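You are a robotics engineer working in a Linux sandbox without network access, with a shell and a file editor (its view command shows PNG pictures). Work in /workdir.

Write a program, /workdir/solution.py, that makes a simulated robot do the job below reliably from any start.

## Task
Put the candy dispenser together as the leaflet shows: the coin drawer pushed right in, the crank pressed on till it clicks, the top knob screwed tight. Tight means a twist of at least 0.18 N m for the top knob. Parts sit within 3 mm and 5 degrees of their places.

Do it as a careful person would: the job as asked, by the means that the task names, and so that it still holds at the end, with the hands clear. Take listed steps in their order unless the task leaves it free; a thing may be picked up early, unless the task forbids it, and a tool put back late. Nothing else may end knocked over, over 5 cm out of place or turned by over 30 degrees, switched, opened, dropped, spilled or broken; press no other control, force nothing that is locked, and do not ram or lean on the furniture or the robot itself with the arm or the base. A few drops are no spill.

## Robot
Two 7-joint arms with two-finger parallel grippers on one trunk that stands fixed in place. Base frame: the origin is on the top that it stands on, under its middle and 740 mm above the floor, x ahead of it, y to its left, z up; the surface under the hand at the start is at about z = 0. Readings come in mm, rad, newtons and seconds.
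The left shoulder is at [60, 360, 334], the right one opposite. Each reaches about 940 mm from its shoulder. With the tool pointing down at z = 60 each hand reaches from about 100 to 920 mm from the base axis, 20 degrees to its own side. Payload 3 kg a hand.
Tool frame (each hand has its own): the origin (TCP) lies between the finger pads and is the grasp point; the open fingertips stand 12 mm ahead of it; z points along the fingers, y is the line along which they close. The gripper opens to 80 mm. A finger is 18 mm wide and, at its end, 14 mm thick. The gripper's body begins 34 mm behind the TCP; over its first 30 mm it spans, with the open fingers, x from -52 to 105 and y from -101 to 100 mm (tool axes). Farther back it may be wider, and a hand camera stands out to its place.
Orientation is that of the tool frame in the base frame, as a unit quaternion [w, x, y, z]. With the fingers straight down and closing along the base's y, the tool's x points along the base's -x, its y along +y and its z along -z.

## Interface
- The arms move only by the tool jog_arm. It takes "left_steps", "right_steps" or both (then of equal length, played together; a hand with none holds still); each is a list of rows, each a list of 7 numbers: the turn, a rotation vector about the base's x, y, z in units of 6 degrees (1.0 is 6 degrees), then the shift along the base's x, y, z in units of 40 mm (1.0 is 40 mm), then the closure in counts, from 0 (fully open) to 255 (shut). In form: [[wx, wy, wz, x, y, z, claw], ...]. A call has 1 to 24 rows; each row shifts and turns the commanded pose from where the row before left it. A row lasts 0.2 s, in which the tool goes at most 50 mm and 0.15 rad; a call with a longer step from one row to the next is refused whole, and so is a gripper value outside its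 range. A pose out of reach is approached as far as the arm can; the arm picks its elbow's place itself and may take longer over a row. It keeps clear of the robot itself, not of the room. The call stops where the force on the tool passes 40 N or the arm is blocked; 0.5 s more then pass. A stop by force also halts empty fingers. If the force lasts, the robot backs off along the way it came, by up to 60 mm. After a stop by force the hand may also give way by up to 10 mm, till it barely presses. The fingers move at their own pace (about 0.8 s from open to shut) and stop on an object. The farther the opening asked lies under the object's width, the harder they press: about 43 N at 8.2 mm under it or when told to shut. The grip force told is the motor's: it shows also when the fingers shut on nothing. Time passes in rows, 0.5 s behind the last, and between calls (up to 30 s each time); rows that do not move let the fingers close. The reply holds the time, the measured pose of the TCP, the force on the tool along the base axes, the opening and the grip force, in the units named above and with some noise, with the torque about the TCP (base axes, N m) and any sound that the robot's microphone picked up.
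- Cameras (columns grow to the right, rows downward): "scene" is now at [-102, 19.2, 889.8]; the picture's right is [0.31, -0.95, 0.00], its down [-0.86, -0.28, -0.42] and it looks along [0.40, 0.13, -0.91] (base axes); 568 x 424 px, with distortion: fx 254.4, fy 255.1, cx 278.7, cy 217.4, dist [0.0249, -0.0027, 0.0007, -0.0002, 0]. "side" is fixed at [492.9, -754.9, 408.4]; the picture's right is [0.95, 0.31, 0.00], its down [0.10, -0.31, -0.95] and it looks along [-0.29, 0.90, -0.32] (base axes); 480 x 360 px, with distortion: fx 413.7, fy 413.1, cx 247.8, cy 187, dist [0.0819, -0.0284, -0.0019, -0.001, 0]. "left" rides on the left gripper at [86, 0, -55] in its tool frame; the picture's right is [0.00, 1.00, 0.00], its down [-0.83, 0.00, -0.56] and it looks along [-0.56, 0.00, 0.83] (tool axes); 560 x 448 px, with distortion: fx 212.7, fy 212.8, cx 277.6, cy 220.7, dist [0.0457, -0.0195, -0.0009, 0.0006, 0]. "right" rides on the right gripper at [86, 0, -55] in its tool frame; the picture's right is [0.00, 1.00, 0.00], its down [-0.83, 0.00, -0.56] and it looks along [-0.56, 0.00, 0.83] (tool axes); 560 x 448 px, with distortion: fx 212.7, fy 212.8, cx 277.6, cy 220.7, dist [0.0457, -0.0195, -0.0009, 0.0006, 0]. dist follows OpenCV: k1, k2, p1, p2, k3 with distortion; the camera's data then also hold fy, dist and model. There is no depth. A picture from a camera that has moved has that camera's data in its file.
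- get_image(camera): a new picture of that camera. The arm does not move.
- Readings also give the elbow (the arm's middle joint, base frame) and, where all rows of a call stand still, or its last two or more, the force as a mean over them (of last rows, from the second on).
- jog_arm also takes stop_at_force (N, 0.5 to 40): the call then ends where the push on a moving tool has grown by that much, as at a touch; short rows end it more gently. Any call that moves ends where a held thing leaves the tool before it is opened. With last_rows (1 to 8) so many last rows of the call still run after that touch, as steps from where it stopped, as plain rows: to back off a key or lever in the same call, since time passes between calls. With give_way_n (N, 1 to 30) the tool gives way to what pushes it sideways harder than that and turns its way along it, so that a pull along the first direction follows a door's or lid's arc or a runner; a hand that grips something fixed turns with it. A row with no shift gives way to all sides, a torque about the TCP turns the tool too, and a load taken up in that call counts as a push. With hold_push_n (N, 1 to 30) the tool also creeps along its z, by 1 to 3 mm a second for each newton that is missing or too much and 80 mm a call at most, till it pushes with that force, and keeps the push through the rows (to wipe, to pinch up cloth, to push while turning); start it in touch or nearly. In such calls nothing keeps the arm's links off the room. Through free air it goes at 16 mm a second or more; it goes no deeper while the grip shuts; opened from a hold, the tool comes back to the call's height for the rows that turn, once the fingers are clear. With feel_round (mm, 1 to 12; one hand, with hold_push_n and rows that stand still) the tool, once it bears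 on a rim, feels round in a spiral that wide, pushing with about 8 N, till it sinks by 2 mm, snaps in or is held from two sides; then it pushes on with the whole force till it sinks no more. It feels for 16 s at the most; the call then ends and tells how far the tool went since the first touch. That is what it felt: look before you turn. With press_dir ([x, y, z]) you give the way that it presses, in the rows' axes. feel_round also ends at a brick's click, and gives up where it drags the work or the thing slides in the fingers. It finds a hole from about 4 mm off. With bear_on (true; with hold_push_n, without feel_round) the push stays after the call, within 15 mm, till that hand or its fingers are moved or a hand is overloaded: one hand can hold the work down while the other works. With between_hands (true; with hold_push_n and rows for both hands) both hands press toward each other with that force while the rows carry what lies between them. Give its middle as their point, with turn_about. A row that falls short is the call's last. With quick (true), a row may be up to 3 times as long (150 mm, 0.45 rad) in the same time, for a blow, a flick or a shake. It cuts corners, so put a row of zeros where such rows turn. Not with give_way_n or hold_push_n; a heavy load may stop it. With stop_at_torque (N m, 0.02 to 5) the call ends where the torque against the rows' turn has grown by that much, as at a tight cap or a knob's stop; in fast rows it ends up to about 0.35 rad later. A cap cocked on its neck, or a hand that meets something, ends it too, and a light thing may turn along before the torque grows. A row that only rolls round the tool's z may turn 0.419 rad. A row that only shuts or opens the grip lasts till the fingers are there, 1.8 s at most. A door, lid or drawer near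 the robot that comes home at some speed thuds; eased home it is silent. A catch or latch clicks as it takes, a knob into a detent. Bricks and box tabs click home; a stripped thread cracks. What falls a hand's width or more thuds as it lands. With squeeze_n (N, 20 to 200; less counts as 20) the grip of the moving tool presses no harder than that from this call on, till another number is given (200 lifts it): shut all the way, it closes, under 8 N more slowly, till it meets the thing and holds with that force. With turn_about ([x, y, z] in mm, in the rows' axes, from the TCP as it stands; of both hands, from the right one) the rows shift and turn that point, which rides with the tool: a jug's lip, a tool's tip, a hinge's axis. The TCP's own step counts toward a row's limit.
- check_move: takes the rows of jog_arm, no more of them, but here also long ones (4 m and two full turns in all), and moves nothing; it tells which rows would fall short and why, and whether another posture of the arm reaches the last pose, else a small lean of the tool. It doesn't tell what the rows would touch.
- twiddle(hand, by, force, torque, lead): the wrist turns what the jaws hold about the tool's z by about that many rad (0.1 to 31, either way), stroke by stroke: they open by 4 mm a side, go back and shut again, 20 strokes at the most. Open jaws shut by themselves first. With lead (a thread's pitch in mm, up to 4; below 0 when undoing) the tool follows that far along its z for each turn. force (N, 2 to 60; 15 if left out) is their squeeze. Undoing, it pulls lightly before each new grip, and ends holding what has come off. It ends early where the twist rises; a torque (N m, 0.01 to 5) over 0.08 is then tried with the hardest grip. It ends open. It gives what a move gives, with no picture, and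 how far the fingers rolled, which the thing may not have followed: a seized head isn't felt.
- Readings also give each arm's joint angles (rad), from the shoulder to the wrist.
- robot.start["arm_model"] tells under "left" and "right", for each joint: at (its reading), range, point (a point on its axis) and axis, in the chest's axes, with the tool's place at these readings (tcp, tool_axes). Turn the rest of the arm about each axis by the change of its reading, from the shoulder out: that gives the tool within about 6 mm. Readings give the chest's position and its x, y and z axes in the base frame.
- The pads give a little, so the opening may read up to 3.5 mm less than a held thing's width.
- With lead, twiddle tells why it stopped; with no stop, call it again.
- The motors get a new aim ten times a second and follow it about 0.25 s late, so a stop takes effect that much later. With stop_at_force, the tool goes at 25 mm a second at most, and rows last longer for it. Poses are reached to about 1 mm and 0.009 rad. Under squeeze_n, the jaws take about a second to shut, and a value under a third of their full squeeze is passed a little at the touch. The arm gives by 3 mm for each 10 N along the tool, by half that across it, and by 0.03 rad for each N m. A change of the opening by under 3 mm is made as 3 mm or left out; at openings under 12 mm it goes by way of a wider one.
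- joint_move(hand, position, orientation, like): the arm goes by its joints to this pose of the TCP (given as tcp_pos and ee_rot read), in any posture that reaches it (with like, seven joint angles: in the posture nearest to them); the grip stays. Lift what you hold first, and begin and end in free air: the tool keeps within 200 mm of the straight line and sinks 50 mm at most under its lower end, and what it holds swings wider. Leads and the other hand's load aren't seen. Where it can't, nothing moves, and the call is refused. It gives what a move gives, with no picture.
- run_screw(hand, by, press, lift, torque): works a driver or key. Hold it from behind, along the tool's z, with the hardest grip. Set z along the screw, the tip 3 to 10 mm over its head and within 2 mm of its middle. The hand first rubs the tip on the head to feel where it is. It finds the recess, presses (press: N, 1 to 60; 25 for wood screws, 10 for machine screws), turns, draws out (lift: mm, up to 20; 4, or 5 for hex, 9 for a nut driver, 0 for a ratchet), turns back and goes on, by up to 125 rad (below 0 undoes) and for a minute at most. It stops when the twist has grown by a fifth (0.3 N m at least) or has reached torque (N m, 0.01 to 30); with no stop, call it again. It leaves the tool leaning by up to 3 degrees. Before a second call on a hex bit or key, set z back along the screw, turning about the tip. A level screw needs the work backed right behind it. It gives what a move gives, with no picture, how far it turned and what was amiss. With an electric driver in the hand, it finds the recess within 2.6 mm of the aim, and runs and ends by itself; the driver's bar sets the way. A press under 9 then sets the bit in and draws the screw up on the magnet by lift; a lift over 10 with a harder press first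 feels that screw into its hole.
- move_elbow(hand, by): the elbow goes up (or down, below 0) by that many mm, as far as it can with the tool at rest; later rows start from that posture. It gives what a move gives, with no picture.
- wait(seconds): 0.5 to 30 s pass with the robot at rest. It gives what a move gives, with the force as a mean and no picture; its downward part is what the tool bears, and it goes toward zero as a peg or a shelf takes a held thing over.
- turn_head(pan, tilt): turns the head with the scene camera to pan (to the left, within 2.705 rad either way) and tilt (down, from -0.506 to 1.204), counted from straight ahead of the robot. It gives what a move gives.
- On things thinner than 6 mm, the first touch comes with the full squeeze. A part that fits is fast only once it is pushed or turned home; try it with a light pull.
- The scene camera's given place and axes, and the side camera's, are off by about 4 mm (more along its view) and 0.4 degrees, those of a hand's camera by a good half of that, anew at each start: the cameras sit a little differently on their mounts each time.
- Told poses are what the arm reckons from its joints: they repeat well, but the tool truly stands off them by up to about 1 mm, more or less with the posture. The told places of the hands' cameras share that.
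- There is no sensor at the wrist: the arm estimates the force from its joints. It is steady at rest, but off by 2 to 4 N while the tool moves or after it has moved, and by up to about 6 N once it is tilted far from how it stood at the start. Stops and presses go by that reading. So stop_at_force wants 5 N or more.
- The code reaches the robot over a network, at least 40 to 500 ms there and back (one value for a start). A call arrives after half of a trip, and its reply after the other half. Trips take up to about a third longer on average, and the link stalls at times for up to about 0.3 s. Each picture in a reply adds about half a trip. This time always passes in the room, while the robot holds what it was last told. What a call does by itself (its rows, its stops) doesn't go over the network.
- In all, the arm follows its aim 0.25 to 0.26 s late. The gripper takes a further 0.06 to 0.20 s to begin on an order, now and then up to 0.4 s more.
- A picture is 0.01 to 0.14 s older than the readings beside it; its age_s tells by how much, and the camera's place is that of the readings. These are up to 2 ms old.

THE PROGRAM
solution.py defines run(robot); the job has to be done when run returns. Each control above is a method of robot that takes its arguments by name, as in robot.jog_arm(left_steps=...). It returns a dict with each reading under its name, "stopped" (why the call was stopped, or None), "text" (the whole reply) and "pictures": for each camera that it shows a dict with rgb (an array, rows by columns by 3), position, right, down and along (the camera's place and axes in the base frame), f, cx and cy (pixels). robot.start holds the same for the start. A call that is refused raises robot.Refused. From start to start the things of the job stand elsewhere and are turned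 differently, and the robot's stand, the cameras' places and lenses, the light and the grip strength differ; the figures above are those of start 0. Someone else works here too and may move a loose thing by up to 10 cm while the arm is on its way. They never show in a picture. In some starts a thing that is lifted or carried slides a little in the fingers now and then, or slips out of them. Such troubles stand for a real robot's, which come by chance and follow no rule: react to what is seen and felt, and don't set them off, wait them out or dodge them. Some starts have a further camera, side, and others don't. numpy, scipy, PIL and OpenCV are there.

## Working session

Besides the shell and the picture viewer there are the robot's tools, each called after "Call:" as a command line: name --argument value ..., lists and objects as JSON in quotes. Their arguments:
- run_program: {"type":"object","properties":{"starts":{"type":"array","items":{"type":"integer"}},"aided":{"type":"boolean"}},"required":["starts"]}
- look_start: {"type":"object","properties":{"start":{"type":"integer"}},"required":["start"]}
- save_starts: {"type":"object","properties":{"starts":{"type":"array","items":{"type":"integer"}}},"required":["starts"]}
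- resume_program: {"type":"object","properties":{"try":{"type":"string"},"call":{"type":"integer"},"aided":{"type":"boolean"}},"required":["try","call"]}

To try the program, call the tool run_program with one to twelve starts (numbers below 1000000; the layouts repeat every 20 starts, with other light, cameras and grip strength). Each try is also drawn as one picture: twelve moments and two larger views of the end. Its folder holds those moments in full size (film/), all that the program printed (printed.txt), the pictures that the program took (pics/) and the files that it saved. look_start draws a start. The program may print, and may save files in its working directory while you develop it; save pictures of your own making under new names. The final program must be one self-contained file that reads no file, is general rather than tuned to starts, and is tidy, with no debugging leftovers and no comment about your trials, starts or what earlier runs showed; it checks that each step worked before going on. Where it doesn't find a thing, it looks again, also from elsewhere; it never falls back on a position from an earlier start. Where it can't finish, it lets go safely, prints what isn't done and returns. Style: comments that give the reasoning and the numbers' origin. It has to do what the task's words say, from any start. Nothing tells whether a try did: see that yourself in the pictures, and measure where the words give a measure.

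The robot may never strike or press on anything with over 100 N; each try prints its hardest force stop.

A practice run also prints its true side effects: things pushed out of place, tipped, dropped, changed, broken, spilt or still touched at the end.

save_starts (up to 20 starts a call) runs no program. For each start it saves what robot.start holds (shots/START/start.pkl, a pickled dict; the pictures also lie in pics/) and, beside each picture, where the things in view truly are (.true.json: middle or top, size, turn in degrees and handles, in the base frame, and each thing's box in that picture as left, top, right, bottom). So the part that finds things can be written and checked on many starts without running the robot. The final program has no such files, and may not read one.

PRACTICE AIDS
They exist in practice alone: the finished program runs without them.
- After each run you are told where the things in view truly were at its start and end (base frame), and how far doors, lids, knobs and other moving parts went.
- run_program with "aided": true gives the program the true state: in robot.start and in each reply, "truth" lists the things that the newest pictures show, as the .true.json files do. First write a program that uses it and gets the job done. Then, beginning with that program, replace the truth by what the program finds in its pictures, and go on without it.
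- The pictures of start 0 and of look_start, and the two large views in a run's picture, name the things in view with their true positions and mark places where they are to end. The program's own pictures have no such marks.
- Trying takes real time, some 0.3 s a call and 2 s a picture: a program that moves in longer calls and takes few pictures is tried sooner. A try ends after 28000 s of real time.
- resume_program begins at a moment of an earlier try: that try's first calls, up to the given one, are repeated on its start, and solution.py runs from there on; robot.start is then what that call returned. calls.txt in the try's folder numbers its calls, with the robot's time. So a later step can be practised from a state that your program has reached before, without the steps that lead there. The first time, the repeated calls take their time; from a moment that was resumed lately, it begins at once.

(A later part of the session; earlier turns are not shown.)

Call:
run_program --starts '[182,185,178,184,168]' --aided true

```text
start 182: the program ran to its end; ended at 1102 s after 538 calls; force stops 0; side effects: none; picture: runs/084_start182/film.png
truly, at the start (base frame, mm): candy dispenser base middle [221.0, 138.0, 134.0], turned 24.0 degrees; dispensing wheel middle [211.0, 299.0, 11.0], turned 98.0 degrees; guard plate middle [63.0, -184.0, 9.0], turned -179.0 degrees; globe gasket middle [184.0, -17.0, 5.0], turned 113.0 degrees; dispenser globe middle [479.0, 302.0, 53.0], turned -159.0 degrees; top ring middle [393.0, 1.0, 6.0], turned -62.0 degrees; dispenser dome middle [453.0, 538.0, 14.0], turned -121.0 degrees; coin drawer middle [237.0, 600.0, 11.0], turned 103.0 degrees; dispenser crank middle [345.0, -187.0, 9.0], turned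 75.0 degrees; top knob middle [293.0, 9.0, 13.0], turned -34.0 degrees; leaflet middle [592.0, -123.0, 133.0], turned -89.0 degrees
truly, at the end (base frame, mm): candy dispenser base middle [361.0, 150.0, 134.0], turned -101.0 degrees; dispensing wheel middle [364.0, 150.0, 111.0], turned 18.0 degrees; guard plate middle [364.0, 149.0, 131.0], turned 137.0 degrees; globe gasket middle [364.0, 149.0, 127.0], turned 126.0 degrees; dispenser globe middle [364.0, 148.0, 178.0], turned 158.0 degrees; top ring middle [363.0, 149.0, 229.0], turned -61.0 degrees; dispenser dome middle [363.0, 149.0, 245.0], turned 177.0 degrees; coin drawer middle [322.0, 158.0, 20.0], turned -101.0 degrees; dispenser crank middle [293.0, 163.0, 72.0], turned -101.0 degrees; top knob middle [364.0, 149.0, 271.0], turned -107.0 degrees
 424/ 99 v31 SETBACK it slid in the fingers [d01]
 491/105 v39 SETBACK it slid in the fingers [d02]
 578/113 v51 SETBACK it slipped out of the fingers [d03]
 708/130 v64 SETBACK it slipped out of the fingers [d04]
 877/145 v84 SETBACK its bore missed the rod [d05]
The candy dispenser is put together.
1102/147 v89 END

start 185: the program ran to its end; ended at 1132 s after 527 calls; force stops 0; side effects: none; picture: runs/084_start185/film.png
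truly, at the start (base frame, mm): candy dispenser base middle [302.0, 28.0, 134.0], turned -24.0 degrees; dispensing wheel middle [97.0, 105.0, 11.0], turned -101.0 degrees; guard plate middle [286.0, -437.0, 9.0], turned -114.0 degrees; globe gasket middle [325.0, -132.0, 5.0], turned -140.0 degrees; dispenser globe middle [464.0, 212.0, 53.0], turned 140.0 degrees; top ring middle [489.0, -39.0, 6.0], turned -17.0 degrees; dispenser dome middle [436.0, 397.0, 14.0], turned -107.0 degrees; coin drawer middle [211.0, 248.0, 11.0], turned 21.0 degrees; dispenser crank middle [242.0, -267.0, 9.0], turned -56.0 degrees; top knob middle [108.0, -211.0, 13.0], turned -69.0 degrees; leaflet middle [522.0, -364.0, 133.0], turned -92.0 degrees
truly, at the end (base frame, mm): candy dispenser base middle [304.0, 35.0, 134.0], turned -24.0 degrees; dispensing wheel middle [305.0, 38.0, 111.0], turned -24.0 degrees; guard plate middle [305.0, 38.0, 131.0], turned -27.0 degrees; globe gasket middle [305.0, 38.0, 127.0], turned -133.0 degrees; dispenser globe middle [305.0, 39.0, 178.0], turned 102.0 degrees; top ring middle [305.0, 38.0, 229.0], turned -26.0 degrees; dispenser dome middle [306.0, 38.0, 245.0], turned -150.0 degrees; coin drawer middle [288.0, -3.0, 20.0], turned -23.0 degrees; dispenser crank middle [276.0, -29.0, 72.0], turned -24.0 degrees; top knob middle [305.0, 38.0, 271.0], turned -56.0 degrees
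 242/ 84 v19 SETBACK it slipped out of the fingers [d01]
 350/134 v26 SETBACK it slipped out of the fingers [d02]
 606/198 v42 SETBACK it slid in the fingers [d03]
The candy dispenser is put together.
1132/227 v84 END

start 178: the program ran to its end; ended at 1868 s after 877 calls; force stops 1, the hardest at 40 N; side effects: none; picture: runs/084_start178/film.png
truly, at the start (base frame, mm): candy dispenser base middle [371.0, 12.0, 134.0], turned 161.0 degrees; dispensing wheel middle [180.0, 212.0, 11.0], turned 23.0 degrees; guard plate middle [358.0, -271.0, 9.0], turned -139.0 degrees; globe gasket middle [190.0, 91.0, 5.0], turned -9.0 degrees; dispenser globe middle [370.0, 320.0, 53.0], turned 154.0 degrees; top ring middle [237.0, -116.0, 6.0], turned -84.0 degrees; dispenser dome middle [342.0, 528.0, 14.0], turned 153.0 degrees; coin drawer middle [190.0, 444.0, 11.0], turned -159.0 degrees; dispenser crank middle [391.0, -425.0, 9.0], turned -104.0 degrees; top knob middle [103.0, -187.0, 13.0], turned -70.0 degrees; leaflet middle [583.0, -245.0, 133.0], turned -89.0 degrees
truly, at the end (base frame, mm): candy dispenser base middle [363.0, 5.0, 134.0], turned 132.0 degrees; dispensing wheel middle [361.0, 4.0, 111.0], turned 13.0 degrees; guard plate middle [361.0, 4.0, 131.0], turned -106.0 degrees; globe gasket middle [361.0, 3.0, 127.0], turned -11.0 degrees; dispenser globe middle [361.0, 3.0, 178.0], turned 4.0 degrees; top ring middle [361.0, 3.0, 229.0], turned -71.0 degrees; dispenser dome middle [361.0, 3.0, 245.0], turned 169.0 degrees; coin drawer middle [395.0, 33.0, 20.0], turned 132.0 degrees; dispenser crank middle [415.0, 52.0, 72.0], turned 132.0 degrees; top knob middle [361.0, 4.0, 271.0], turned -15.0 degrees
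 367/ 94 v29 SETBACK it slipped out of the fingers [d01]
 560/123 v48 SETBACK it slipped out of the fingers [d02]
 877/258 v71 SETBACK the jaws did not shut on it [d03]
1064/276 v90 SETBACK it slipped out of the fingers [d04]
1223/295 v104 SETBACK it slipped out of the fingers [d05]
1468/390 v117 SETBACK it slipped out of the fingers [d06]
The candy dispenser is put together.
1868/451 v135 END

start 184: the program ran to its end; ended at 2202 s after 1110 calls; force stops 0; side effects: gum globe on the floor; picture: runs/084_start184/film.png
truly, at the start (base frame, mm): candy dispenser base middle [160.0, -149.0, 134.0], turned 34.0 degrees; dispensing wheel middle [238.0, 32.0, 11.0], turned 132.0 degrees; guard plate middle [354.0, -512.0, 9.0], turned 179.0 degrees; globe gasket middle [210.0, -329.0, 5.0], turned 95.0 degrees; dispenser globe middle [459.0, 7.0, 53.0], turned 1.0 degrees; top ring middle [398.0, -381.0, 6.0], turned 2.0 degrees; dispenser dome middle [497.0, 208.0, 14.0], turned 88.0 degrees; coin drawer middle [177.0, 244.0, 11.0], turned 37.0 degrees; dispenser crank middle [167.0, -604.0, 9.0], turned 148.0 degrees; top knob middle [109.0, -455.0, 13.0], turned -147.0 degrees; leaflet middle [594.0, -420.0, 133.0], turned -90.0 degrees
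truly, at the end (base frame, mm): candy dispenser base middle [156.0, -149.0, 134.0], turned 91.0 degrees; dispensing wheel middle [154.0, -149.0, 111.0], turned 90.0 degrees; guard plate middle [154.0, -148.0, 131.0], turned -30.0 degrees; globe gasket middle [154.0, -149.0, 127.0], turned 69.0 degrees; dispenser globe middle [1031.0, 323.0, -682.0], turned -119.0 degrees; top ring middle [398.0, -381.0, 6.0], turned 2.0 degrees; dispenser dome middle [497.0, 208.0, 14.0], turned 88.0 degrees; coin drawer middle [196.0, -148.0, 20.0], turned 91.0 degrees; dispenser crank middle [226.0, -148.0, 72.0], turned 91.0 degrees; top knob middle [109.0, -455.0, 13.0], turned -147.0 degrees
 234/ 81 v18 SETBACK the crank has been moved [d01]
 598/118 v47 SETBACK it slipped out of the fingers [d02]
 648/137 v52 SETBACK the globe does not show from close by [d05]
 702/147 v57 SETBACK the globe does not show from close by [d06]
 787/162 v66 SETBACK the globe does not show from close by [d07]
 846/176 v71 SETBACK the globe does not show from close by [d08]
 907/189 v76 SETBACK the globe does not show from close by [d09]
1327/363 v107 SETBACK it slipped out of the fingers [d10]
1521/417 v126 SETBACK the globe does not show from close by [d13]
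1682/462 v144 SETBACK the globe does not show from close by [d14]
1820/496 v161 SETBACK the globe does not show from close by [d15]
1963/542 v178 SETBACK the globe does not show from close by [d16]
2202/608 v201 SETBACK the globe does not show from close by [d17]
Not done: putting on the globe, putting on the top ring, putting on the dome, putting on the top knob, tightening the knob. It failed because the globe does not show from close by.
2202/608 v201 END

start 168: the program ran to its end; ended at 1000 s after 453 calls; force stops 0; side effects: none; picture: runs/084_start168/film.png
truly, at the start (base frame, mm): candy dispenser base middle [288.0, 150.0, 134.0], turned -90.0 degrees; dispensing wheel middle [159.0, 229.0, 11.0], turned -12.0 degrees; guard plate middle [404.0, -152.0, 9.0], turned -30.0 degrees; globe gasket middle [198.0, -17.0, 5.0], turned -136.0 degrees; dispenser globe middle [511.0, 252.0, 53.0], turned -9.0 degrees; top ring middle [255.0, -204.0, 6.0], turned -141.0 degrees; dispenser dome middle [380.0, 444.0, 14.0], turned 0.0 degrees; coin drawer middle [216.0, 386.0, 11.0], turned 10.0 degrees; dispenser crank middle [125.0, -216.0, 9.0], turned 80.0 degrees; top knob middle [343.0, 30.0, 13.0], turned -163.0 degrees; leaflet middle [583.0, -102.0, 133.0], turned -89.0 degrees
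truly, at the end (base frame, mm): candy dispenser base middle [330.0, 151.0, 134.0], turned -69.0 degrees; dispensing wheel middle [333.0, 152.0, 111.0], turned -68.0 degrees; guard plate middle [332.0, 152.0, 131.0], turned 50.0 degrees; globe gasket middle [333.0, 153.0, 127.0], turned -175.0 degrees; dispenser globe middle [333.0, 153.0, 178.0], turned -1.0 degrees; top ring middle [333.0, 153.0, 229.0], turned 173.0 degrees; dispenser dome middle [332.0, 152.0, 245.0], turned -150.0 degrees; coin drawer middle [291.0, 135.0, 20.0], turned -69.0 degrees; dispenser crank middle [265.0, 125.0, 72.0], turned -69.0 degrees; top knob middle [333.0, 152.0, 271.0], turned 92.0 degrees
 698/158 v64 SETBACK it stopped short of its seat [d01]
The candy dispenser is put together.
1000/164 v74 END
```

```bash
cd /workdir && ls && ls runs | tail -20 && wc -l src/* && cat runs/084_start184/printed.txt | head -80
```

```text
__pycache__
build.sh
dev
final.sh
old
pics
runs
shots
solution.py
src
start0
069_start186
069_start187
071_start158
072_start157
073_start148
074_start158
075_start157
076_start148
077_start158
078_start148
079_start148
080_start158
081_start148
082_start158
083_start184
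084_start168
084_start178
084_start182
084_start184
084_start185
   102 src/10_basics.py
   370 src/20_edges.py
   237 src/25_shapes.py
   225 src/27_finding.py
   162 src/30_arms.py
   396 src/40_motion.py
   109 src/50_rig.py
   284 src/60_survey.py
   191 src/70_grips.py
   161 src/75_plans.py
   106 src/77_station.py
   181 src/80_steps.py
   138 src/85_front.py
   234 src/87_stack.py
    83 src/90_run.py
  2979 total
 234/ 81 v18 SETBACK the crank has been moved [d01]
 598/118 v47 SETBACK it slipped out of the fingers [d02]
 648/137 v52 SETBACK the globe does not show from close by [d05]
 702/147 v57 SETBACK the globe does not show from close by [d06]
 787/162 v66 SETBACK the globe does not show from close by [d07]
 846/176 v71 SETBACK the globe does not show from close by [d08]
 907/189 v76 SETBACK the globe does not show from close by [d09]
1327/363 v107 SETBACK it slipped out of the fingers [d10]
1521/417 v126 SETBACK the globe does not show from close by [d13]
1682/462 v144 SETBACK the globe does not show from close by [d14]
1820/496 v161 SETBACK the globe does not show from close by [d15]
1963/542 v178 SETBACK the globe does not show from close by [d16]
2202/608 v201 SETBACK the globe does not show from close by [d17]
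Not done: putting on the globe, putting on the top ring, putting on the dome, putting on the top knob, tightening the knob. It failed because the globe does not show from close by.
2202/608 v201 END
```

```bash
cd /workdir && cat src/90_run.py src/80_steps.py
```

```text
# ---------------------------------------------------------------------------
# The job
# ---------------------------------------------------------------------------

TRIES = 12   # for each step


def put_on(rig, name):
    if name not in rig.built:
        arm = next((arm for arm in rig.arms if arm.holds == name), None) or pick_up(rig, name)
        {"drawer": insert_drawer, "crank": press_crank}.get(name, stack)(rig, arm)


def recover(rig):
    """After a setback: get the hands clear, and find what may have moved."""
    for arm in rig.arms:
        if not arm.holds and arm.claw == 255.0:
            arm.release()
    clear_out(rig)
    for arm in rig.arms:
        # A part gets a second chance in the same grip; then it is taken anew.
        if arm.holds and (rig.setbacks % 2 == 0 or "base" in rig.missing):
            put_back(rig, arm)
    for name in sorted(rig.missing):
        over_rod = name in LET_GO and math.dist(rig.missing[name][:2], rig.places["base"][:2, 3]) < 66.0
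        if not (over_rod and regain(rig, name)):
            find_again(rig, name)
    for _ in range(6):   # a part on its top takes several grips to right, and the globe tends to roll back
        for name in [name for name in rig.places if is_askew(name, rig.places[name])][:1]:
            move_part(rig, name, rig.places["base"])
            for laid in sorted(rig.missing):
                find_again(rig, laid)


def give_up(rig):
    """Leave the hands empty and clear, as far as that can still be done."""
    for rig.setbacks in range(TRIES):
        try:
            clear_out(rig)
            for arm in rig.arms:
                if arm.holds:
                    put_back(rig, arm)
            return
        except (Trouble, rig.robot.Refused):
            continue


def persist(rig, step):
    """Do a step, if need be in several tries."""
    rig.ruled_out = []
    for arm in rig.arms:
        arm.barred = []
    for rig.setbacks in range(TRIES):
        try:
            if rig.setbacks:
                recover(rig)
            return step(rig)
        except (Trouble, rig.robot.Refused) as trouble:
            log("SETBACK", trouble, dump=1)  #DBG
            reason = trouble
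    raise Trouble(reason)


def run(robot):
    rig = Rig(robot)
    steps = [("looking over the table", survey), ("placing the base", place_base)]
    for name, part in PARTS.items():
        steps.append((f"putting on the {part.title}", lambda rig, name=name: put_on(rig, name)))
        if name == "drawer":
            steps.append(("pushing the drawer home", push_drawer))
    steps.append(("tightening the knob", tighten_knob))
    try:
        while steps:
            log("STEP", steps[0][0])  #DBG
            persist(rig, steps[0][1])
            del steps[0]
        print("The candy dispenser is put together.")
    except Trouble as trouble:
        print(f"Not done: {', '.join(title for title, _ in steps)}. It failed because {trouble}.")
        give_up(rig)
    log("END")  #DBG


# ---------------------------------------------------------------------------
# Taking a part, laying it down, and moving the base
# ---------------------------------------------------------------------------

def measure_held(arm, view):
    """Where the part sits in the hand. Between flat pads it can slide along them and turn about their line."""
    edges, held, to_part = PARTS[arm.holds].raised_edges, arm.held, inverse(arm.held)

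    def shape(eye, up):
        return edges(carry(to_part, eye), to_part[:3, :3] @ up).placed(held)

    spread = [1.5, 0.3, 1.5, 0.01, 0.03, 0.01]
    found = fit([view], shape, view.tool, spread, reach=(4, 2.5, 1.5, 1.5))
    starts = [(x, 0.0, z, 0.0, 0.0, 0.0) for x, z in ((4, 0), (-4, 0), (0, 4), (0, -3), (0, 8))]
    starts += [(0.0, 0.0, 0.0, 0.0, swing, 0.0) for swing in (0.15, -0.15, 0.35, -0.35)]
    slid = max((fit([view], shape, nudged(view.tool, np.array(start)), 3 * np.array(spread)) for start in starts),
               key=lambda other: other.support)
    log("in hand", arm.holds, arm.gap, *[(round(f.support, 2), f.count, (inverse(view.tool) @ f.frame)[:3, 3], turn_vector((inverse(view.tool) @ f.frame)[:3, :3]) / DEG) for f in (found, slid)], at=(arm.holds, view.tool @ held))  #DBG
    if slid.support > found.support + (0.3 if arm.holds == "crank" else 0.15):   # its chrome shows few true edges
        found = slid
    frame = found.frame @ held
    if arm.holds in ("wheel", "guard"):   # a round hub can also roll between them
        frame = fit([view], edges, frame, [0.3, 0.3, 0.3, 0.0, 0.0, 0.2], reach=(9, 6, 4, 2.5, 1.5, 1.5)).frame
    return inverse(view.tool) @ frame


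def check_grip(arm, view):
    """Follow a small slide of the part in the fingers; after a large one, its way must be planned anew."""
    held, arm.held = arm.held, measure_held(arm, view)
    if any(np.greater(apart(held, arm.held), (6.0, 0.1))):
        raise Trouble("it slid in the fingers")


def come_down(arm, tool, back=UP):
    """Go on to a pose against the way `back`, the last stretch by feel; gives how far short of it something was met."""
    arm.advance(shifted(tool, 26.0 * unit(back)), pace=1.5 * SLOW, rest=1)
    arm.way_back.insert(0, arm.tool)
    short = arm.creep(tool, force=8.0, pace=2.5)
    if not short and not arm.holds and apart(arm.tool, tool)[0] > 0.7:
        arm.settle(tool)
    return short


def shut_on(rig, arm, name, grip, tool):
    """Shut the jaws on a part for which `tool` is the exact pose.

    They line it up between them, so the hand's small error counts only along the pads.
    """
    error = inverse(arm.tool) @ tool
    arm.held = pose(error[:3, 3] * [1.0, 0.0, 1.0], turn(turn_vector(error[:3, :3]) * ASIDE)) @ inverse(grip.tool)
    if not arm.seize(name, grip.width):
        arm.grip(grip.opening)   # as they came, so that nothing stays wedged between them
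        raise Trouble("the jaws did not shut on it")
    del rig.places[name], rig.missing[name]


def look_closely(rig, arm, name):
    """The part's pose as seen from just before the grip. One that lies askew has just been measured from all round."""
    if is_askew(name, rig.places[name]):
        return rig.places[name]
    view = arm.look()
    found = measure_lying(name, [view], rig.places[name])
    log("lying", name, found.support, found.count, at=(name, found.frame))  #DBG
    # Dark edges in shadow show badly, so the pattern has a say too; but it cannot tell whether the globe stands.
    if found.support < 0.35 and (name == "globe" and not rig.setbacks or not check_place(rig, view, name)):
        raise Trouble("it is not where it was")
    return found.frame


def take(rig, name, plans):
    """Pick the part up by the best of the plans, after a close look. Gives that plan."""
    rig.missing[name] = middle_of(name, rig.places[name])
    plan = rig.begin(plans)
    arm, (top, above, hover, tool) = plan.arm, plan.way
    log("take", name, arm.name, "lean", round(math.asin(tool[2, 0]) / DEG), "cost", plan.cost)  #DBG
    arm.set_gap(plan.grip.opening)
    arm.follow(top, rest=2)
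    check_place(rig, arm.look(), name)
    arm.advance(above)
    arm.advance(hover, rest=2)
    frame = look_closely(rig, arm, name)
    back, tool = (hover - tool)[:3, 3], frame @ inverse(rig.places[name]) @ tool
    rig.places[name] = arm.came_from = frame
    if come_down(arm, tool, back) > 1.0:
        raise Trouble("a finger met something on the way down")
    shut_on(rig, arm, name, plan.grip, tool)
    arm.back_off()
    return plan


def lay_down(rig, arm, goals):
    """Lay what the hand holds on the table, at the first of these poses that it can get to."""
    name, grip = arm.holds, Grip(inverse(arm.held), min(arm.gap + 20.0, 80.0), arm.gap)
    offers = (pick_plans(rig, name, goal, [grip], [arm], 10.0) for goal in goals)
    _, above, hover, tool = rig.begin(next(filter(None, offers), [])).way
    arm.advance(above)
    arm.advance(hover)
    rolls = is_askew(name, arm.came_from)   # so it must not be dragged, and has to be found anew
    if come_down(arm, shifted(tool, 0.5 * UP), UP if rolls else (hover - tool)[:3, 3]) > 14.0:
        raise Trouble("something lies where it was to be laid down")
    rig.places[name] = tool @ arm.held
    log("laid", name, round(tilt_of(rig.places[name]) / DEG), "lean", round(math.asin(tool[2, 0]) / DEG), "short", apart(arm.tool, tool)[0], at=(name, rig.places[name]))  #DBG
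    if rolls:
        rig.missing[name] = middle_of(name, rig.places.pop(name))
        del arm.way_back[0]   # the way out leads along the fingers
    arm.release()
    arm.back_off()


def put_back(rig, arm):
    """Lay what the hand holds where it came from, or else on any free spot."""
    name, frame = arm.holds, arm.came_from
    spots = free_spots(rig, name, frame[:3, 3], rig.places["base"])
    goals = [goal for spot in spots for goal in turns_on_table(name, frame, spot)]
    lay_down(rig, arm, [frame] * (rig.setbacks < 3 and not is_askew(name, frame)) + goals)


def move_part(rig, name, base, reserved=()):
    """Lay the part where it can be picked up with a grip that seats it. Neighbours that hem it in go first."""
    frame = rig.places[name]
    distances = {other: apart(rig.places[other], frame)[0] for other in rig.places if other in PARTS and other != name}
    neighbours = sorted((other for other in distances if distances[other] < 200.0), key=distances.get)
    plans = fetch_plans(rig, name, base, reserved)
    while neighbours and not plans:
        other = neighbours.pop(0)
        aside = fetch_plans(rig, other, base, [*reserved, block(frame, radius=150.0, top=30.0)])
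        if aside:
            plan = take(rig, other, aside)
            lay_down(rig, plan.arm, [plan.goal])
            plans = fetch_plans(rig, name, base, reserved)
    plan = take(rig, name, plans)
    lay_down(rig, plan.arm, [plan.goal])


def pick_up(rig, name):
    """Take the part with a grip that can seat it. Gives the arm."""
    for _ in range(3):
        costs = seating_costs(rig, name, rig.places[name], rig.places["base"])
        plans = direct_plans(rig, name, rig.places[name], costs)
        if plans:
            return take(rig, name, plans).arm
        if costs:
            move_part(rig, name, rig.places["base"])
        else:
            place_base(rig)
    raise Trouble("no grip on it would bring it to its seat")


def carry_base(rig, goal):
    """Take the base by its rod and set it down at `goal`."""
    plan = rig.begin(carrying_plans(rig, goal))
    arm, (top, tool, lifted, arrived, end, _), planned = plan.arm, plan.way, rig.places["base"]
    arm.set_gap(ROD_OPENING)
    arm.follow(top, rest=2)
    shift = (measure_base(rig, [arm.look()]) - planned)[:3, 3]
    rig.missing["base"] = planned[:3, 3]
    come_down(arm, shifted(tool, shift))
    if not arm.seize("base", 6.0):
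        raise Trouble("the jaws did not shut on the base's rod")
    arm.way_back, rig.missing["base"] = [], goal[:3, 3]
    arm.settle(shifted(lifted, shift), pace=SLOW / 2)   # the arm gives under its weight
    arm.follow(arrived, pace=1.5 * SLOW, rest=1)
    arm.follow(end, pace=CREEP)
    rig.places["base"] = goal
    arm.release()
    arm.back_off()
    find_again(rig, "base")   # it may have turned in the grip


def place_base(rig):
    """See that the base stands where the hands can get at its front and over its rod."""
    for content in (5.0, 9.0, 14.0):
        station = best_station(rig, content)
        if station is None:
            return
        for name in station.hindering:
            move_part(rig, name, station.frame, station.reserved(rig))
        if any(np.greater(apart(station.frame, rig.places["base"]), (10.0, 0.1))):
            carry_base(rig, station.frame)
```

```bash
cd /workdir && ls runs/084_start184 | head -40; grep -n "STEP putting on the globe" runs/084_start184/log.txt; sed -n '/STEP putting on the globe/,$p' runs/084_start184/log.txt | cut -c1-220 | head -90
```

```text
calls.txt
d01.pkl
d02.pkl
d03.pkl
d04.pkl
d05.pkl
d06.pkl
d07.pkl
d08.pkl
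d09.pkl
d10.pkl
d11.pkl
d12.pkl
d13.pkl
d14.pkl
d15.pkl
d16.pkl
d17.pkl
film
film.png
full.txt
log.txt
pics
printed.txt
solution.py
v001.pkl
v002.pkl
v003.pkl
v004.pkl
v005.pkl
v006.pkl
v007.pkl
v008.pkl
v009.pkl
v010.pkl
v011.pkl
v012.pkl
v013.pkl
v014.pkl
v015.pkl
96: 513/113 v39 STEP putting on the globe gasket
109: 576/117 v45 STEP putting on the globe
 513/113 v39 STEP putting on the globe gasket
 524/115 v39 take gasket left lean 47 cost 0.37
 526/115 v40 find gasket 0.84 | true-est [1.  2.  0.3]
 530/115 v41 lying gasket 0.86 168 | true-est [1.2 0.7 0.3]
 557/116 v43 base 0.71 686 | true-est [0.5 0.  0.2] yaw 0
 557/116 v43 rod [ 0.   0.1 -0. ] 0.68 88
 557/116 v43 in hand gasket 6.60 (0.92, 124, array([ 2.1, -0.1,  0.4]), array([-0.1,  0.1, -0.4])) (0.93, 123, array([ 2. , -0.3,  1.4]), array([-0.9, -0. , -0.4])) | true-est [-1.7 -0.2  2. ]
 562/116 v44 seat guard [ 1.1  0.2 -0.1] 0.76 | true-est [ 0.3 -0.3  0.1] yaw 0
 562/116 v44 in hand gasket 6.60 (0.77, 124, array([ 0.1, -0. , -0. ]), array([-0.1, -0.1, -0.1])) (0.79, 124, array([-0.4, -0.3,  0.8]), array([-0.7, -0.2, -0.4])) | true-est [ 1.  -0.4  0.7]
 568/116 v44 down 0.00 | true-est [ 0.4 -0.5  0.2]
 572/116 v45 seat guard [ 1.1  0.6 -0.1] 0.91 | true-est [0.4 0.5 0.1] yaw -0
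 572/117 v45 red 0.00
 572/117 v45 seat gasket [-0.3 -0.8  0.1] 0.51 | true-est [0.7 0.3 0.2]
 576/117 v45 STEP putting on the globe
 580/118 v45 take globe left lean 0 cost 0.17
 582/118 v46 find globe 0.67 | true-est [ 1.  -1.   0.5]
 586/118 v47 lying globe 0.60 383 | true-est [1.1 0.2 0.5]
 598/118 v47    > heard: thud
 598/118 v47    > stopped in row 11 (left hand): the held thing left the tool; the commanded pose is now the measured one
 598/118 v47 SETBACK it slipped out of the fingers [d02]
 607/119 v48 find dome 0.89 | true-est [2. 1. 0.] (old)
 607/119 v48 find globe 0.24 | true-est [-224.  -548.     9.5] (old)
 614/120 v49 find dome 0.88 | true-est [2. 1. 0.] (old)
 614/121 v49 find globe 0.09 | true-est [7.  7.  9.5] (old)
 620/121 v50 find dome 0.89 | true-est [2. 1. 0.] (old)
 620/122 v50 find globe 0.58 | true-est [298.  -20.    9.5] (old)
 620/127 v50 barred right [ -29.  -167.8  181.9] [ 1.2 -1.1  0.9  2.7  0.2  1.7 -1.1] [d03]
 620/132 v50 barred right [ -29.  -167.8  181.9] [ 2.2 -0.7 -0.   2.7 -0.2  1.7 -0.4] [d04]
 648/137 v52 axis 2 0.09 0.08 0.05 [(0.15, 95, 90), (0.14, 105, 95), (0.14, 90, 90), (0.13, 105, 85), (0.13, 105, -80), (0.13, 100, 80)]
 648/137 v52 SETBACK the globe does not show from close by [d05]
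 661/137 v53 find dome 0.89 | true-est [2. 1. 0.] (old)
 661/137 v53 find globe 0.25 | true-est [-203.  -548.     9.5] (old)
 702/147 v57 axis 4 0.05 0.05 0.05 [(0.1, 75, 90), (0.09, 80, 90), (0.09, 55, -100), (0.08, 55, -80), (0.08, 55, -90), (0.07, 160, -35)]
 702/147 v57 SETBACK the globe does not show from close by [d06]
 738/150 v62 find dome 0.91 | true-est [2. 1. 0.] (old)
 738/150 v62 find globe 0.31 | true-est [-359.  -548.     9.5] (old)
 787/162 v66 axis 4 0.05 0.06 0.07 [(0.1, 80, -55), (0.1, 70, -55), (0.1, 55, -90), (0.09, 160, -40), (0.09, 130, 75), (0.09, 100, -30)]
 787/162 v66 SETBACK the globe does not show from close by [d07]
 800/163 v67 find dome 0.89 | true-est [2. 4. 0.] (old)
 800/163 v67 find globe 0.28 | true-est [-239.  -548.     9.5] (old)
 846/176 v71 axis 4 0.05 0.05 0.05 [(0.09, 80, 90), (0.09, 75, 95), (0.09, 75, 85), (0.09, 55, -100), (0.08, 70, -110), (0.08, 60, -115)]
 846/176 v71 SETBACK the globe does not show from close by [d08]
 862/177 v72 find dome 0.88 | true-est [2. 4. 0.] (old)
 862/177 v72 find globe 0.25 | true-est [-284.  -548.     9.5] (old)
 907/189 v76 axis 4 0.06 0.05 0.06 [(0.09, 60, -60), (0.08, 110, 135), (0.08, 70, 85), (0.08, 60, -115), (0.08, 55, -75), (0.08, 55, -90)]
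 907/189 v76 SETBACK the globe does not show from close by [d09]
 946/192 v81 find dome 0.90 | true-est [2. 1. 0.] (old)
 946/192 v81 find globe 0.26 | true-est [-2.  -5.   9.5] (old)
 990/205 v85 axis 4 0.17 0.58 0.24 [(0.37, 180, -135), (0.35, 175, -125), (0.33, 175, 0), (0.33, 175, -180), (0.32, 175, 120), (0.32, 175, 60)]
 990/205 v85 lies globe 180 173 | true-est [-6.6 -3.4  9.5] (old)
1021/251 v85 take globe left lean 22 cost 27.68
1023/251 v86 find globe 0.72 | true-est [-5.6 -2.4  9.5] (old)
1060/251 v86 laid globe 84 lean -44 short 1.80 | true-est [-1.4  0.6  0.4]
1101/255 v91 find dome 0.92 | true-est [2. 1. 0.]
1101/255 v91 find ring 0.96 | true-est [2.  3.  0.5]
1101/255 v91 find globe 0.79 | true-est [ 0.  -3.   7.5]
1144/266 v95 axis 4 0.17 0.48 0.20 [(0.38, 85, -120), (0.35, 85, -125), (0.28, 90, -130), (0.27, 80, -115), (0.27, 70, -125), (0.26, 70, -120)]
1144/266 v95 lies globe 86 84 | true-est [ 0.4  0.4 -0.4]
1179/342 v95 take globe right lean -28 cost 8.79
1181/342 v96 find globe 0.57 | true-est [ -8.2 -28.1   7.5]
1210/343 v96 laid globe 0 lean 42 short 1.11 | true-est [0.  1.  0.5]
1246/347 v101 find dome 0.91 | true-est [2. 1. 0.]
1246/347 v101 find globe 0.67 | true-est [2.  1.  0.5]
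1296/361 v105 axis 4 0.79 0.24 0.39 [(0.39, 0, -55), (0.24, 170, -5), (0.23, 170, 115), (0.23, 170, 60), (0.23, 170, -60), (0.22, 170, 175)]
1296/361 v105 lies globe 0 0 | true-est [ 1.1 -0.1  0.5]
1311/363 v105 take globe left lean 0 cost 0.30
1312/363 v106 find globe 0.65 | true-est [2.1 0.9 0.5]
1316/363 v107 lying globe 0.59 384 | true-est [1.2 0.4 0.5]
1327/363 v107    > heard: thud
1327/363 v107    > stopped in row 17 (left hand): the held thing left the tool; the commanded pose is now the measured one
1327/363 v107 SETBACK it slipped out of the fingers [d10]
1332/363 v107    > heard: thud, thud
1338/364 v108 find dome 0.88 | true-est [2. 1. 0.]
1338/364 v108 find globe 0.20 | true-est [ 596.   -98.  -734.5]
1349/365 v109 find dome 0.91 | true-est [2. 1. 0.]
1349/365 v109 find globe 0.12 | true-est [ 896.   -94.  -734.5]
1354/366 v110 find dome 0.91 | true-est [2. 1. 0.]
1354/367 v110 find globe 0.09 | true-est [ 983.   488.  -734.5]
1361/368 v111 find dome 0.91 | true-est [2. 1. 0.]
1361/368 v111 find globe 0.14 | true-est [ 527.   587.  -734.5]
1368/370 v112 find dome 0.92 | true-est [2. 1. 0.]
1368/370 v112 find globe 0.21 | true-est [ 617.  1058.  -734.5]
1376/372 v113 find dome 0.92 | true-est [2. 1. 0.]
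1376/373 v113 find globe 0.08 | true-est [ 344.   -91.  -734.5]
1383/374 v114 find dome 0.90 | true-est [2. 1. 0.]
1383/375 v114 find globe 0.07 | true-est [ 902.  -100.  -734.5]
1395/377 v116 find dome 0.90 | true-est [2. 1. 0.]
1395/378 v116 find globe 0.09 | true-est [ 902.  -100.  -734.5]
1411/381 v118 find dome 0.92 | true-est [2. 1. 0.]
1411/383 v118 find globe 0.10 | true-est [ 902.  -100.  -734.5]
```

```bash
cd /workdir && cat src/60_survey.py
```

```text
# ---------------------------------------------------------------------------
# Looking over the table
# ---------------------------------------------------------------------------

EYE_HEIGHT = 445.0   # from here a hand's camera covers about 900 x 550 mm, at 2 mm a pixel
FIRST_VIEWS = ((380.0, -470.0), (380.0, 470.0), (380.0, 150.0), (380.0, -150.0))
FURTHER_VIEWS = ((230.0, -190.0), (230.0, 190.0), (560.0, 300.0), (560.0, -300.0), (200.0, 600.0), (200.0, -600.0))


def title_of(name):
    return PARTS[name].title if name in PARTS else name


def view_from(rig, place, heading=math.pi, height=EYE_HEIGHT):
    """A picture straight down from above `place`, clearest towards `heading`; None if no arm gets there."""
    eye = np.array([*place[:2], height])
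    offsets = np.array([0, 1, -1, 2, -2, 3, -3, 4, -4, 6]) * 30 * DEG
    tools = [tool_pose([0.0, 0.0, 0.0], heading + offset, 34 * DEG) for offset in offsets]   # the camera's own slant
    tools = [shifted(tool, eye - (tool @ MOUNT)[:3, 3]) for tool in tools]
    plans = rig.plans([[overhead(tool), tool] for tool in tools],
                      [arm for arm in rig.arms if not arm.holds], gap=80.0, load=NO_LOAD, blocks=rig.blocks())
    for plan in plans:
        plan.cost += 0.6 * abs(offsets[plan.index]) + 0.002 * np.linalg.norm((plan.arm.chain.points[1] - eye)[:2])
    try:
        plan = rig.begin(plans)
    except Trouble:
        return None
    arm = plan.arm
    if np.linalg.norm((arm.other.tool[:3, 3] - eye)[:2]) < 480.0:
        rig.park(arm.other)
    arm.grip(80.0)
    arm.advance(plan.way[1], rest=2)
    view = arm.look()
    arm.back_off()
    return view


def views_round(rig, place, height):
    """Pictures of a place from those of its four sides that an arm can get to."""
    views = [view_from(rig, place - 95.0 * level(heading), heading, height) for heading in np.arange(4) * 90 * DEG]
    return [view for view in views if view]


def square_up(rig, views, guess):
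    """The base's pose from a rough place, but for which of its sides is the front."""
    if "dome" in rig.built:   # by then its turn no longer matters
        return fit(views, topped_edges, pose(guess[:3, 3], rig.places["base"][:3, :3]), [8.0, 8.0, 0.0, 0.0, 0.0, 0.0])
    fits = [fit(views, square_edges, pose(guess[:3, 3], spin(angle * DEG)), [15.0, 15.0, 0.0, 0.0, 0.0, 0.2],
                reach=(14, 9, 6, 4, 2.5, 1.5, 1.5)) for angle in (0, 22, 45, 67)]
    return max(fits, key=lambda found: found.support)


def redness(views, side):
    """How red that side of the base is where the front has its chrome plate; None if it does not show."""
    points = carry(side, [(57.0, y, z) for y in range(-20, 21, 5) for z in range(42, 86, 5)])
    red = seen = 0.0
    for view in views:
        pixels = view.pixels(points)
        facing = np.maximum(unit(view.eye - points) @ side[:3, 0] - 0.1, 0.0)
        weight = facing * view.inside(pixels) * ~view.hidden(points)
        red += (weight * view.sample(pixels[None], colour_kinds(view)["red"])[0]).mean()
        seen += weight.mean()
    return red / seen if seen > 0.05 else None


def find_front(rig, views):
    """Turn the base's frame to its front, the one side that is not red. Sides that do not show are looked at."""
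    sides = [rig.places["base"] @ twin for twin in spins(4)]
    looked = []
    while True:
        reds = [redness(views, side) for side in sides]
        unseen = [k for k, red in enumerate(reds) if red is None]
        fronts = [k for k, red in enumerate(reds) if red is not None and red < 0.5] or unseen
        log("front", reds)  #DBG
        if len(fronts) == 1:
            rig.places["base"] = sides[fronts[0]]
            return
        # The side away from the robot is the easier one to get before.
        left = sorted(set(fronts) - set(looked), key=lambda k: -sides[k][0, 0])
        if not left:
            raise Trouble("the base's front does not show")
        looked.append(left[0])
        view = view_from(rig, carry(sides[left[0]], 190.0 * AHEAD), bearing(-sides[left[0]][:3, 0]))
        views = views + [view] * (view is not None)


def middle_of(name, frame):
    return load_balls(name, frame)[:, :3].mean(0) * [1.0, 1.0, 0.0]


def locate(rig, views, names, jostled=(), bounds=WORKSPACE):
    """Note the places of those things that show clearly. Gives the best guesses for the others.

    The `jostled` parts are looked for near their known places only, which they keep unless they show elsewhere.
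    """
    maps = Maps(views, bounds, rig.table)
    maps.hide(rig.fixed)
    if rig.table is None:
        rig.table = maps.table()
    sought = [name for name in PATTERNS if name in names or name in jostled]
    maps.hide([row for name in rig.places if name not in sought for row in rig.blocks_of(name)])
    allowed = rig.on_table(maps.cells, 10.0) & (room_left(maps.cells[..., None, :], np.zeros(1), rig.fixed) > 15.0)
    for place in rig.ruled_out:
        allowed &= np.linalg.norm(maps.cells - place, axis=-1) > 30.0
    doubts = {}
    for name in sought:
        covered = name == "base" and "wheel" in rig.built
        near = name in names or np.linalg.norm(maps.cells - middle_of(name, rig.places[name]), axis=-1) < 80.0
        found = maps.find([TOPPED if "dome" in rig.built else STACKED] if covered else PATTERNS[name], allowed & near)
        log("find", name, found.support, at=(name, found.frame))  #DBG
        if found.support < CLEAR[name] and name in names:
            doubts[name] = found.frame
            continue
        if name in names or found.support >= CLEAR[name] and has_moved(name, rig.places[name], found.frame):
            rig.places[name] = square_up(rig, views, found.frame).frame if name == "base" else found.frame
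        maps.hide(rig.blocks_of(name))
    return doubts


def search(rig, names, first, jostled=()):
    """Find these things from above the places `first`; then from above the best guesses, and from all over the table.

    Gives the best guesses for those that do not show clearly even then.
    """
    views, visited, doubts = [], [], dict.fromkeys(names)
    further = [place for place in FIRST_VIEWS + FURTHER_VIEWS if place not in first]
    next_places = list(first)
    while doubts and next_places:
        visited += next_places
        views += [view for view in (view_from(rig, place) for place in next_places) if view]
        doubts = locate(rig, views, list(doubts), jostled) if views else doubts
        guesses = [tuple(frame[:2, 3]) for frame in doubts.values() if frame is not None and len(visited) < 16]
        guesses = [place for place in guesses if min(math.dist(place, other) for other in visited) > 70.0]
        next_places, further = (guesses[:1], further) if guesses else (further[:2], further[2:])
    if "base" in names and "base" not in doubts and "dome" not in rig.built:
        find_front(rig, views)
    return doubts


def measure_lying(name, views, guess):
    """The pose of a part on the table: only its place and its turn about the upright are open."""
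    rest, edges = resting(guess), PARTS[name].edges
    to_part = inverse(rest)
    turns = 0.2 if len(PARTS[name].twins) < 24 or is_askew(name, guess) else 0.0
    found = best_fit(views, lambda eye, up: edges(carry(to_part, eye), rest[2, :3]).placed(rest), guess @ to_part,
                     [6.0, 6.0, 0.02, 0.0, 0.0, turns], reach=(9, 6, 4, 2.5, 1.5, 1.5))
    return Fit(found.frame @ rest, found.support, found.count)


def slants(tilts, step):
    """The turns that lean a thing by each of the tilts, in ways about `step` apart all round (both in degrees)."""
    return [spin(heading) @ turn(tilt * ASIDE) for tilt in np.array(tilts) * DEG
            for heading in np.linspace(0.0, 2 * math.pi, max(1, round(360 / step * math.sin(tilt))), endpoint=False)]


def fit_globe(views, middle):
    """The globe's pose near that place, whichever way it lies; None if it does not show."""
    # On its foot, the middle of its sphere is 47 mm high; on any other side, 58 to 60 mm.
    standing, lying = (best_fit(views, lambda eye, up: ball(np.zeros(3), GLOBE_RADIUS, eye, DARK),
                                pose(middle + height * UP), [8.0, 8.0, 0.7, 0.0, 0.0, 0.0],
                                reach=(14, 9, 6, 4, 2.5, 1.5)) for height in (47.2, 59.0))
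    fits = [fit(views, fallen_globe_edges, lying.frame @ pose(rotation=axis), [0.0, 0.0, 0.0, 0.05, 0.05, 0.0],
                (4,), 5.0) for axis in slants(range(30, 181, 10), 10)]
    fits = [fit(views, fallen_globe_edges, found.frame, [1.0, 1.0, 1.0, 0.1, 0.1, 0.0], (4, 2.5, 1.5, 1.5), 5.0)
            for found in [standing, *sorted(fits, key=lambda found: -found.support)[:20]]]
    best = max(fits, key=lambda found: found.support)
    log("axis", len(views), standing.support, lying.support, fits[0].support, sorted({(round(f.support, 2), round(tilt_of(f.frame) / DEG / 5) * 5, round(bearing(f.frame[:3, 2]) / DEG / 5) * 5) for f in fits})[::-1][:6])  #DBG
    if max(standing.support, lying.support) < 0.2:
        return None
    if best is fits[0]:
        return pose(best.frame[:3, 3] * [1.0, 1.0, 0.0])
    return tipped_globe(best.frame[:3, 3], bearing(best.frame[:3, 2]), tilt_of(best.frame))


def right_way_up(name, views, frame):
    """Whether the views go with the side that the pose has up. The drawer's outline is much the same either way,
    but its inner walls are less than half as bright as its floor, while its bottom is plain."""
    if name != "drawer":
        return True
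    overturned = is_overturned(name, frame)
    points = carry(frame, [(x, y, 0.0 if overturned else 18.0) for x, y in patch(-50.0, -4.0, -24.0, 24.0)])
    shades = [view.sample(view.pixels(points)[None])[0].sum(1) for view in views]
    log("hollow", overturned, [np.percentile(shade, 5) / np.median(shade) for shade in shades])  #DBG
    return overturned == (np.median([np.percentile(shade, 5) / np.median(shade) for shade in shades]) > 0.55)


def fit_fallen(name, views, guess):
    """The pose of any other part near the guess; None if it does not show. In doubt, it lies as usual."""
    part, middle = PARTS[name], middle_of(name, guess)
    if name == "knob":   # too small to lean on anything, it may lie on its two rims, on its head's side or on its top
        fits = [measure_lying(name, views, grounded(name, middle, slant)) for slant in slants((66, 90, 180), 24)]
    else:
        span = dict(drawer=360, crank=360, wheel=120, guard=120).get(name, 1)   # after which it looks the same
        turns = 0.15 if span > 1 else 0.0
        tilts = [0, 18, 36, 54, 72] + [90] * (name == "crank") + [180] * (name in TURNED_OVER)
        starts = [grounded(name, middle, slant @ spin(angle * DEG))
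                  for slant in slants(tilts, 18) for angle in range(0, span, 20)]
        fits = [fit(views, part.edges, start, [6.0, 6.0, 6.0, 0.15, 0.15, turns], (8, 4)) for start in starts]
        fits = [fit(views, part.edges, found.frame, [3.0, 3.0, 3.0, 0.1, 0.1, turns])
                for found in sorted(fits, key=lambda found: -found.support)[:20]]
    usual = measure_lying(name, views, guess)
    best = max([usual] + [found for found in fits if carry(found.frame, HULLS[name])[:, 2].min() > -2.5],
               key=lambda found: found.support + 0.12 * (found is usual) + 0.3 * right_way_up(name, views, found.frame))
    log("fallen", name, len(views), usual.support, sorted({(round(f.support, 2), round(tilt_of(f.frame) / DEG / 5) * 5) for f in fits})[::-1][:6])  #DBG
    if best.support < 0.25:
        return None
    return usual.frame if lie_alike(name, best.frame, usual.frame, 4.0) else best.frame


def measure_fallen(rig, name):
    """Look at a part from close by all round: after a fall it may lie on any side, or lean on something."""
    guess = rig.places[name]
    middle = middle_of(name, guess)
    views = views_round(rig, middle, 275.0)
    frame = fit_globe(views, middle) if name == "globe" else fit_fallen(name, views, guess)
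    if frame is None:
        del rig.places[name]
        rig.ruled_out.append(middle)
        raise Trouble(f"the {title_of(name)} does not show from close by")
    rig.places[name] = frame
    log("lies", name, round(tilt_of(frame) / DEG), _S["T"].get(name, {}).get("tilt"), at=(name, frame))  #DBG


def find_again(rig, name):
    """Find a thing anew, and the parts that it may have knocked against. Repeated setbacks call for more views."""
    place, fell = rig.missing[name][:2], name not in rig.places or is_askew(name, rig.places[name])
    jostled = [other for other in rig.places
               if other in PARTS and other != name and math.dist(rig.places[other][:2, 3], place) < 350.0]
    doubts = search(rig, [name], [tuple(place), *FIRST_VIEWS * (rig.setbacks % 3 == 0 < rig.setbacks)], jostled)
    if doubts and (name == "base" or doubts[name] is None):
        raise Trouble(f"the {title_of(name)} is not to be found")
    rig.places |= doubts
    if name in PARTS and (fell or doubts or rig.setbacks > 1 or name == "globe"):
        measure_fallen(rig, name)
    del rig.missing[name]


def has_moved(name, before, now):
    """Whether two poses of a part differ by more than those found by its pattern do."""
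    distance = math.dist(middle_of(name, before), middle_of(name, now))
    if name == "globe" or is_askew(name, before):   # these match their patterns only vaguely
        return distance > 26.0
    return distance > 14.0 or all(apart(before @ twin, now)[1] > 0.35 for twin in PARTS[name].twins)


def check_place(rig, view, name):
    """See that neither the part has been moved, nor a tall one into the hand's way. Tells whether the part shows."""
    bounds = rig.places[name][:2, 3] + np.array([[-190.0], [190.0]])
    near = [other for other in {name, "globe"} & set(rig.places)
            if apart(rig.places[other], rig.places[name])[0] < 300.0]
    before = dict(rig.places)
    doubts = locate(rig, [view], near, bounds=bounds)
    moved = [other for other in near if has_moved(other, before[other], rig.places[other])]
    rig.places = before | {other: rig.places[other] for other in moved}
    if moved:
        raise Trouble(f"the {title_of(moved[0])} has been moved")
    return name not in doubts


def measure_base(rig, views):
    """The base's pose from close views."""
    edges, turns = (topped_edges, 0.0) if "dome" in rig.built else (base_edges, 0.1)
    spread, reach = [5.0, 5.0, 0.7, 0.0, 0.0, turns], (9, 6, 4, 2.5, 1.5, 1.5)
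    found = fit(views, edges, rig.places["base"], spread, reach)
    if found.support < 0.45:
        found = best_fit(views, edges, rig.places["base"], spread, apart_by=7.0, reach=reach)
    log("base", found.support, found.count, at=("base", found.frame))  #DBG
    if found.support < 0.25 or found.count < 40:
        rig.missing["base"] = rig.places["base"][:3, 3]
        raise Trouble("the base is not where it was")
    rig.places["base"] = shifted(found.frame, -found.frame[2, 3] * UP)   # its height is known better than it is seen
    return rig.places["base"]


def survey(rig):
    """Find out where the hands' cameras truly sit, and where everything is."""
    for arm in rig.arms:
        arm.mount = true_mount(rig.reply["pictures"][arm.name], arm.gap).frame
    for arm in rig.arms:
        arm.follow(shifted(overhead(arm.tool), 70.0 * UP))
    for name in search(rig, list(PATTERNS), FIRST_VIEWS):
        raise Trouble(f"the {title_of(name)} is not to be found")
```

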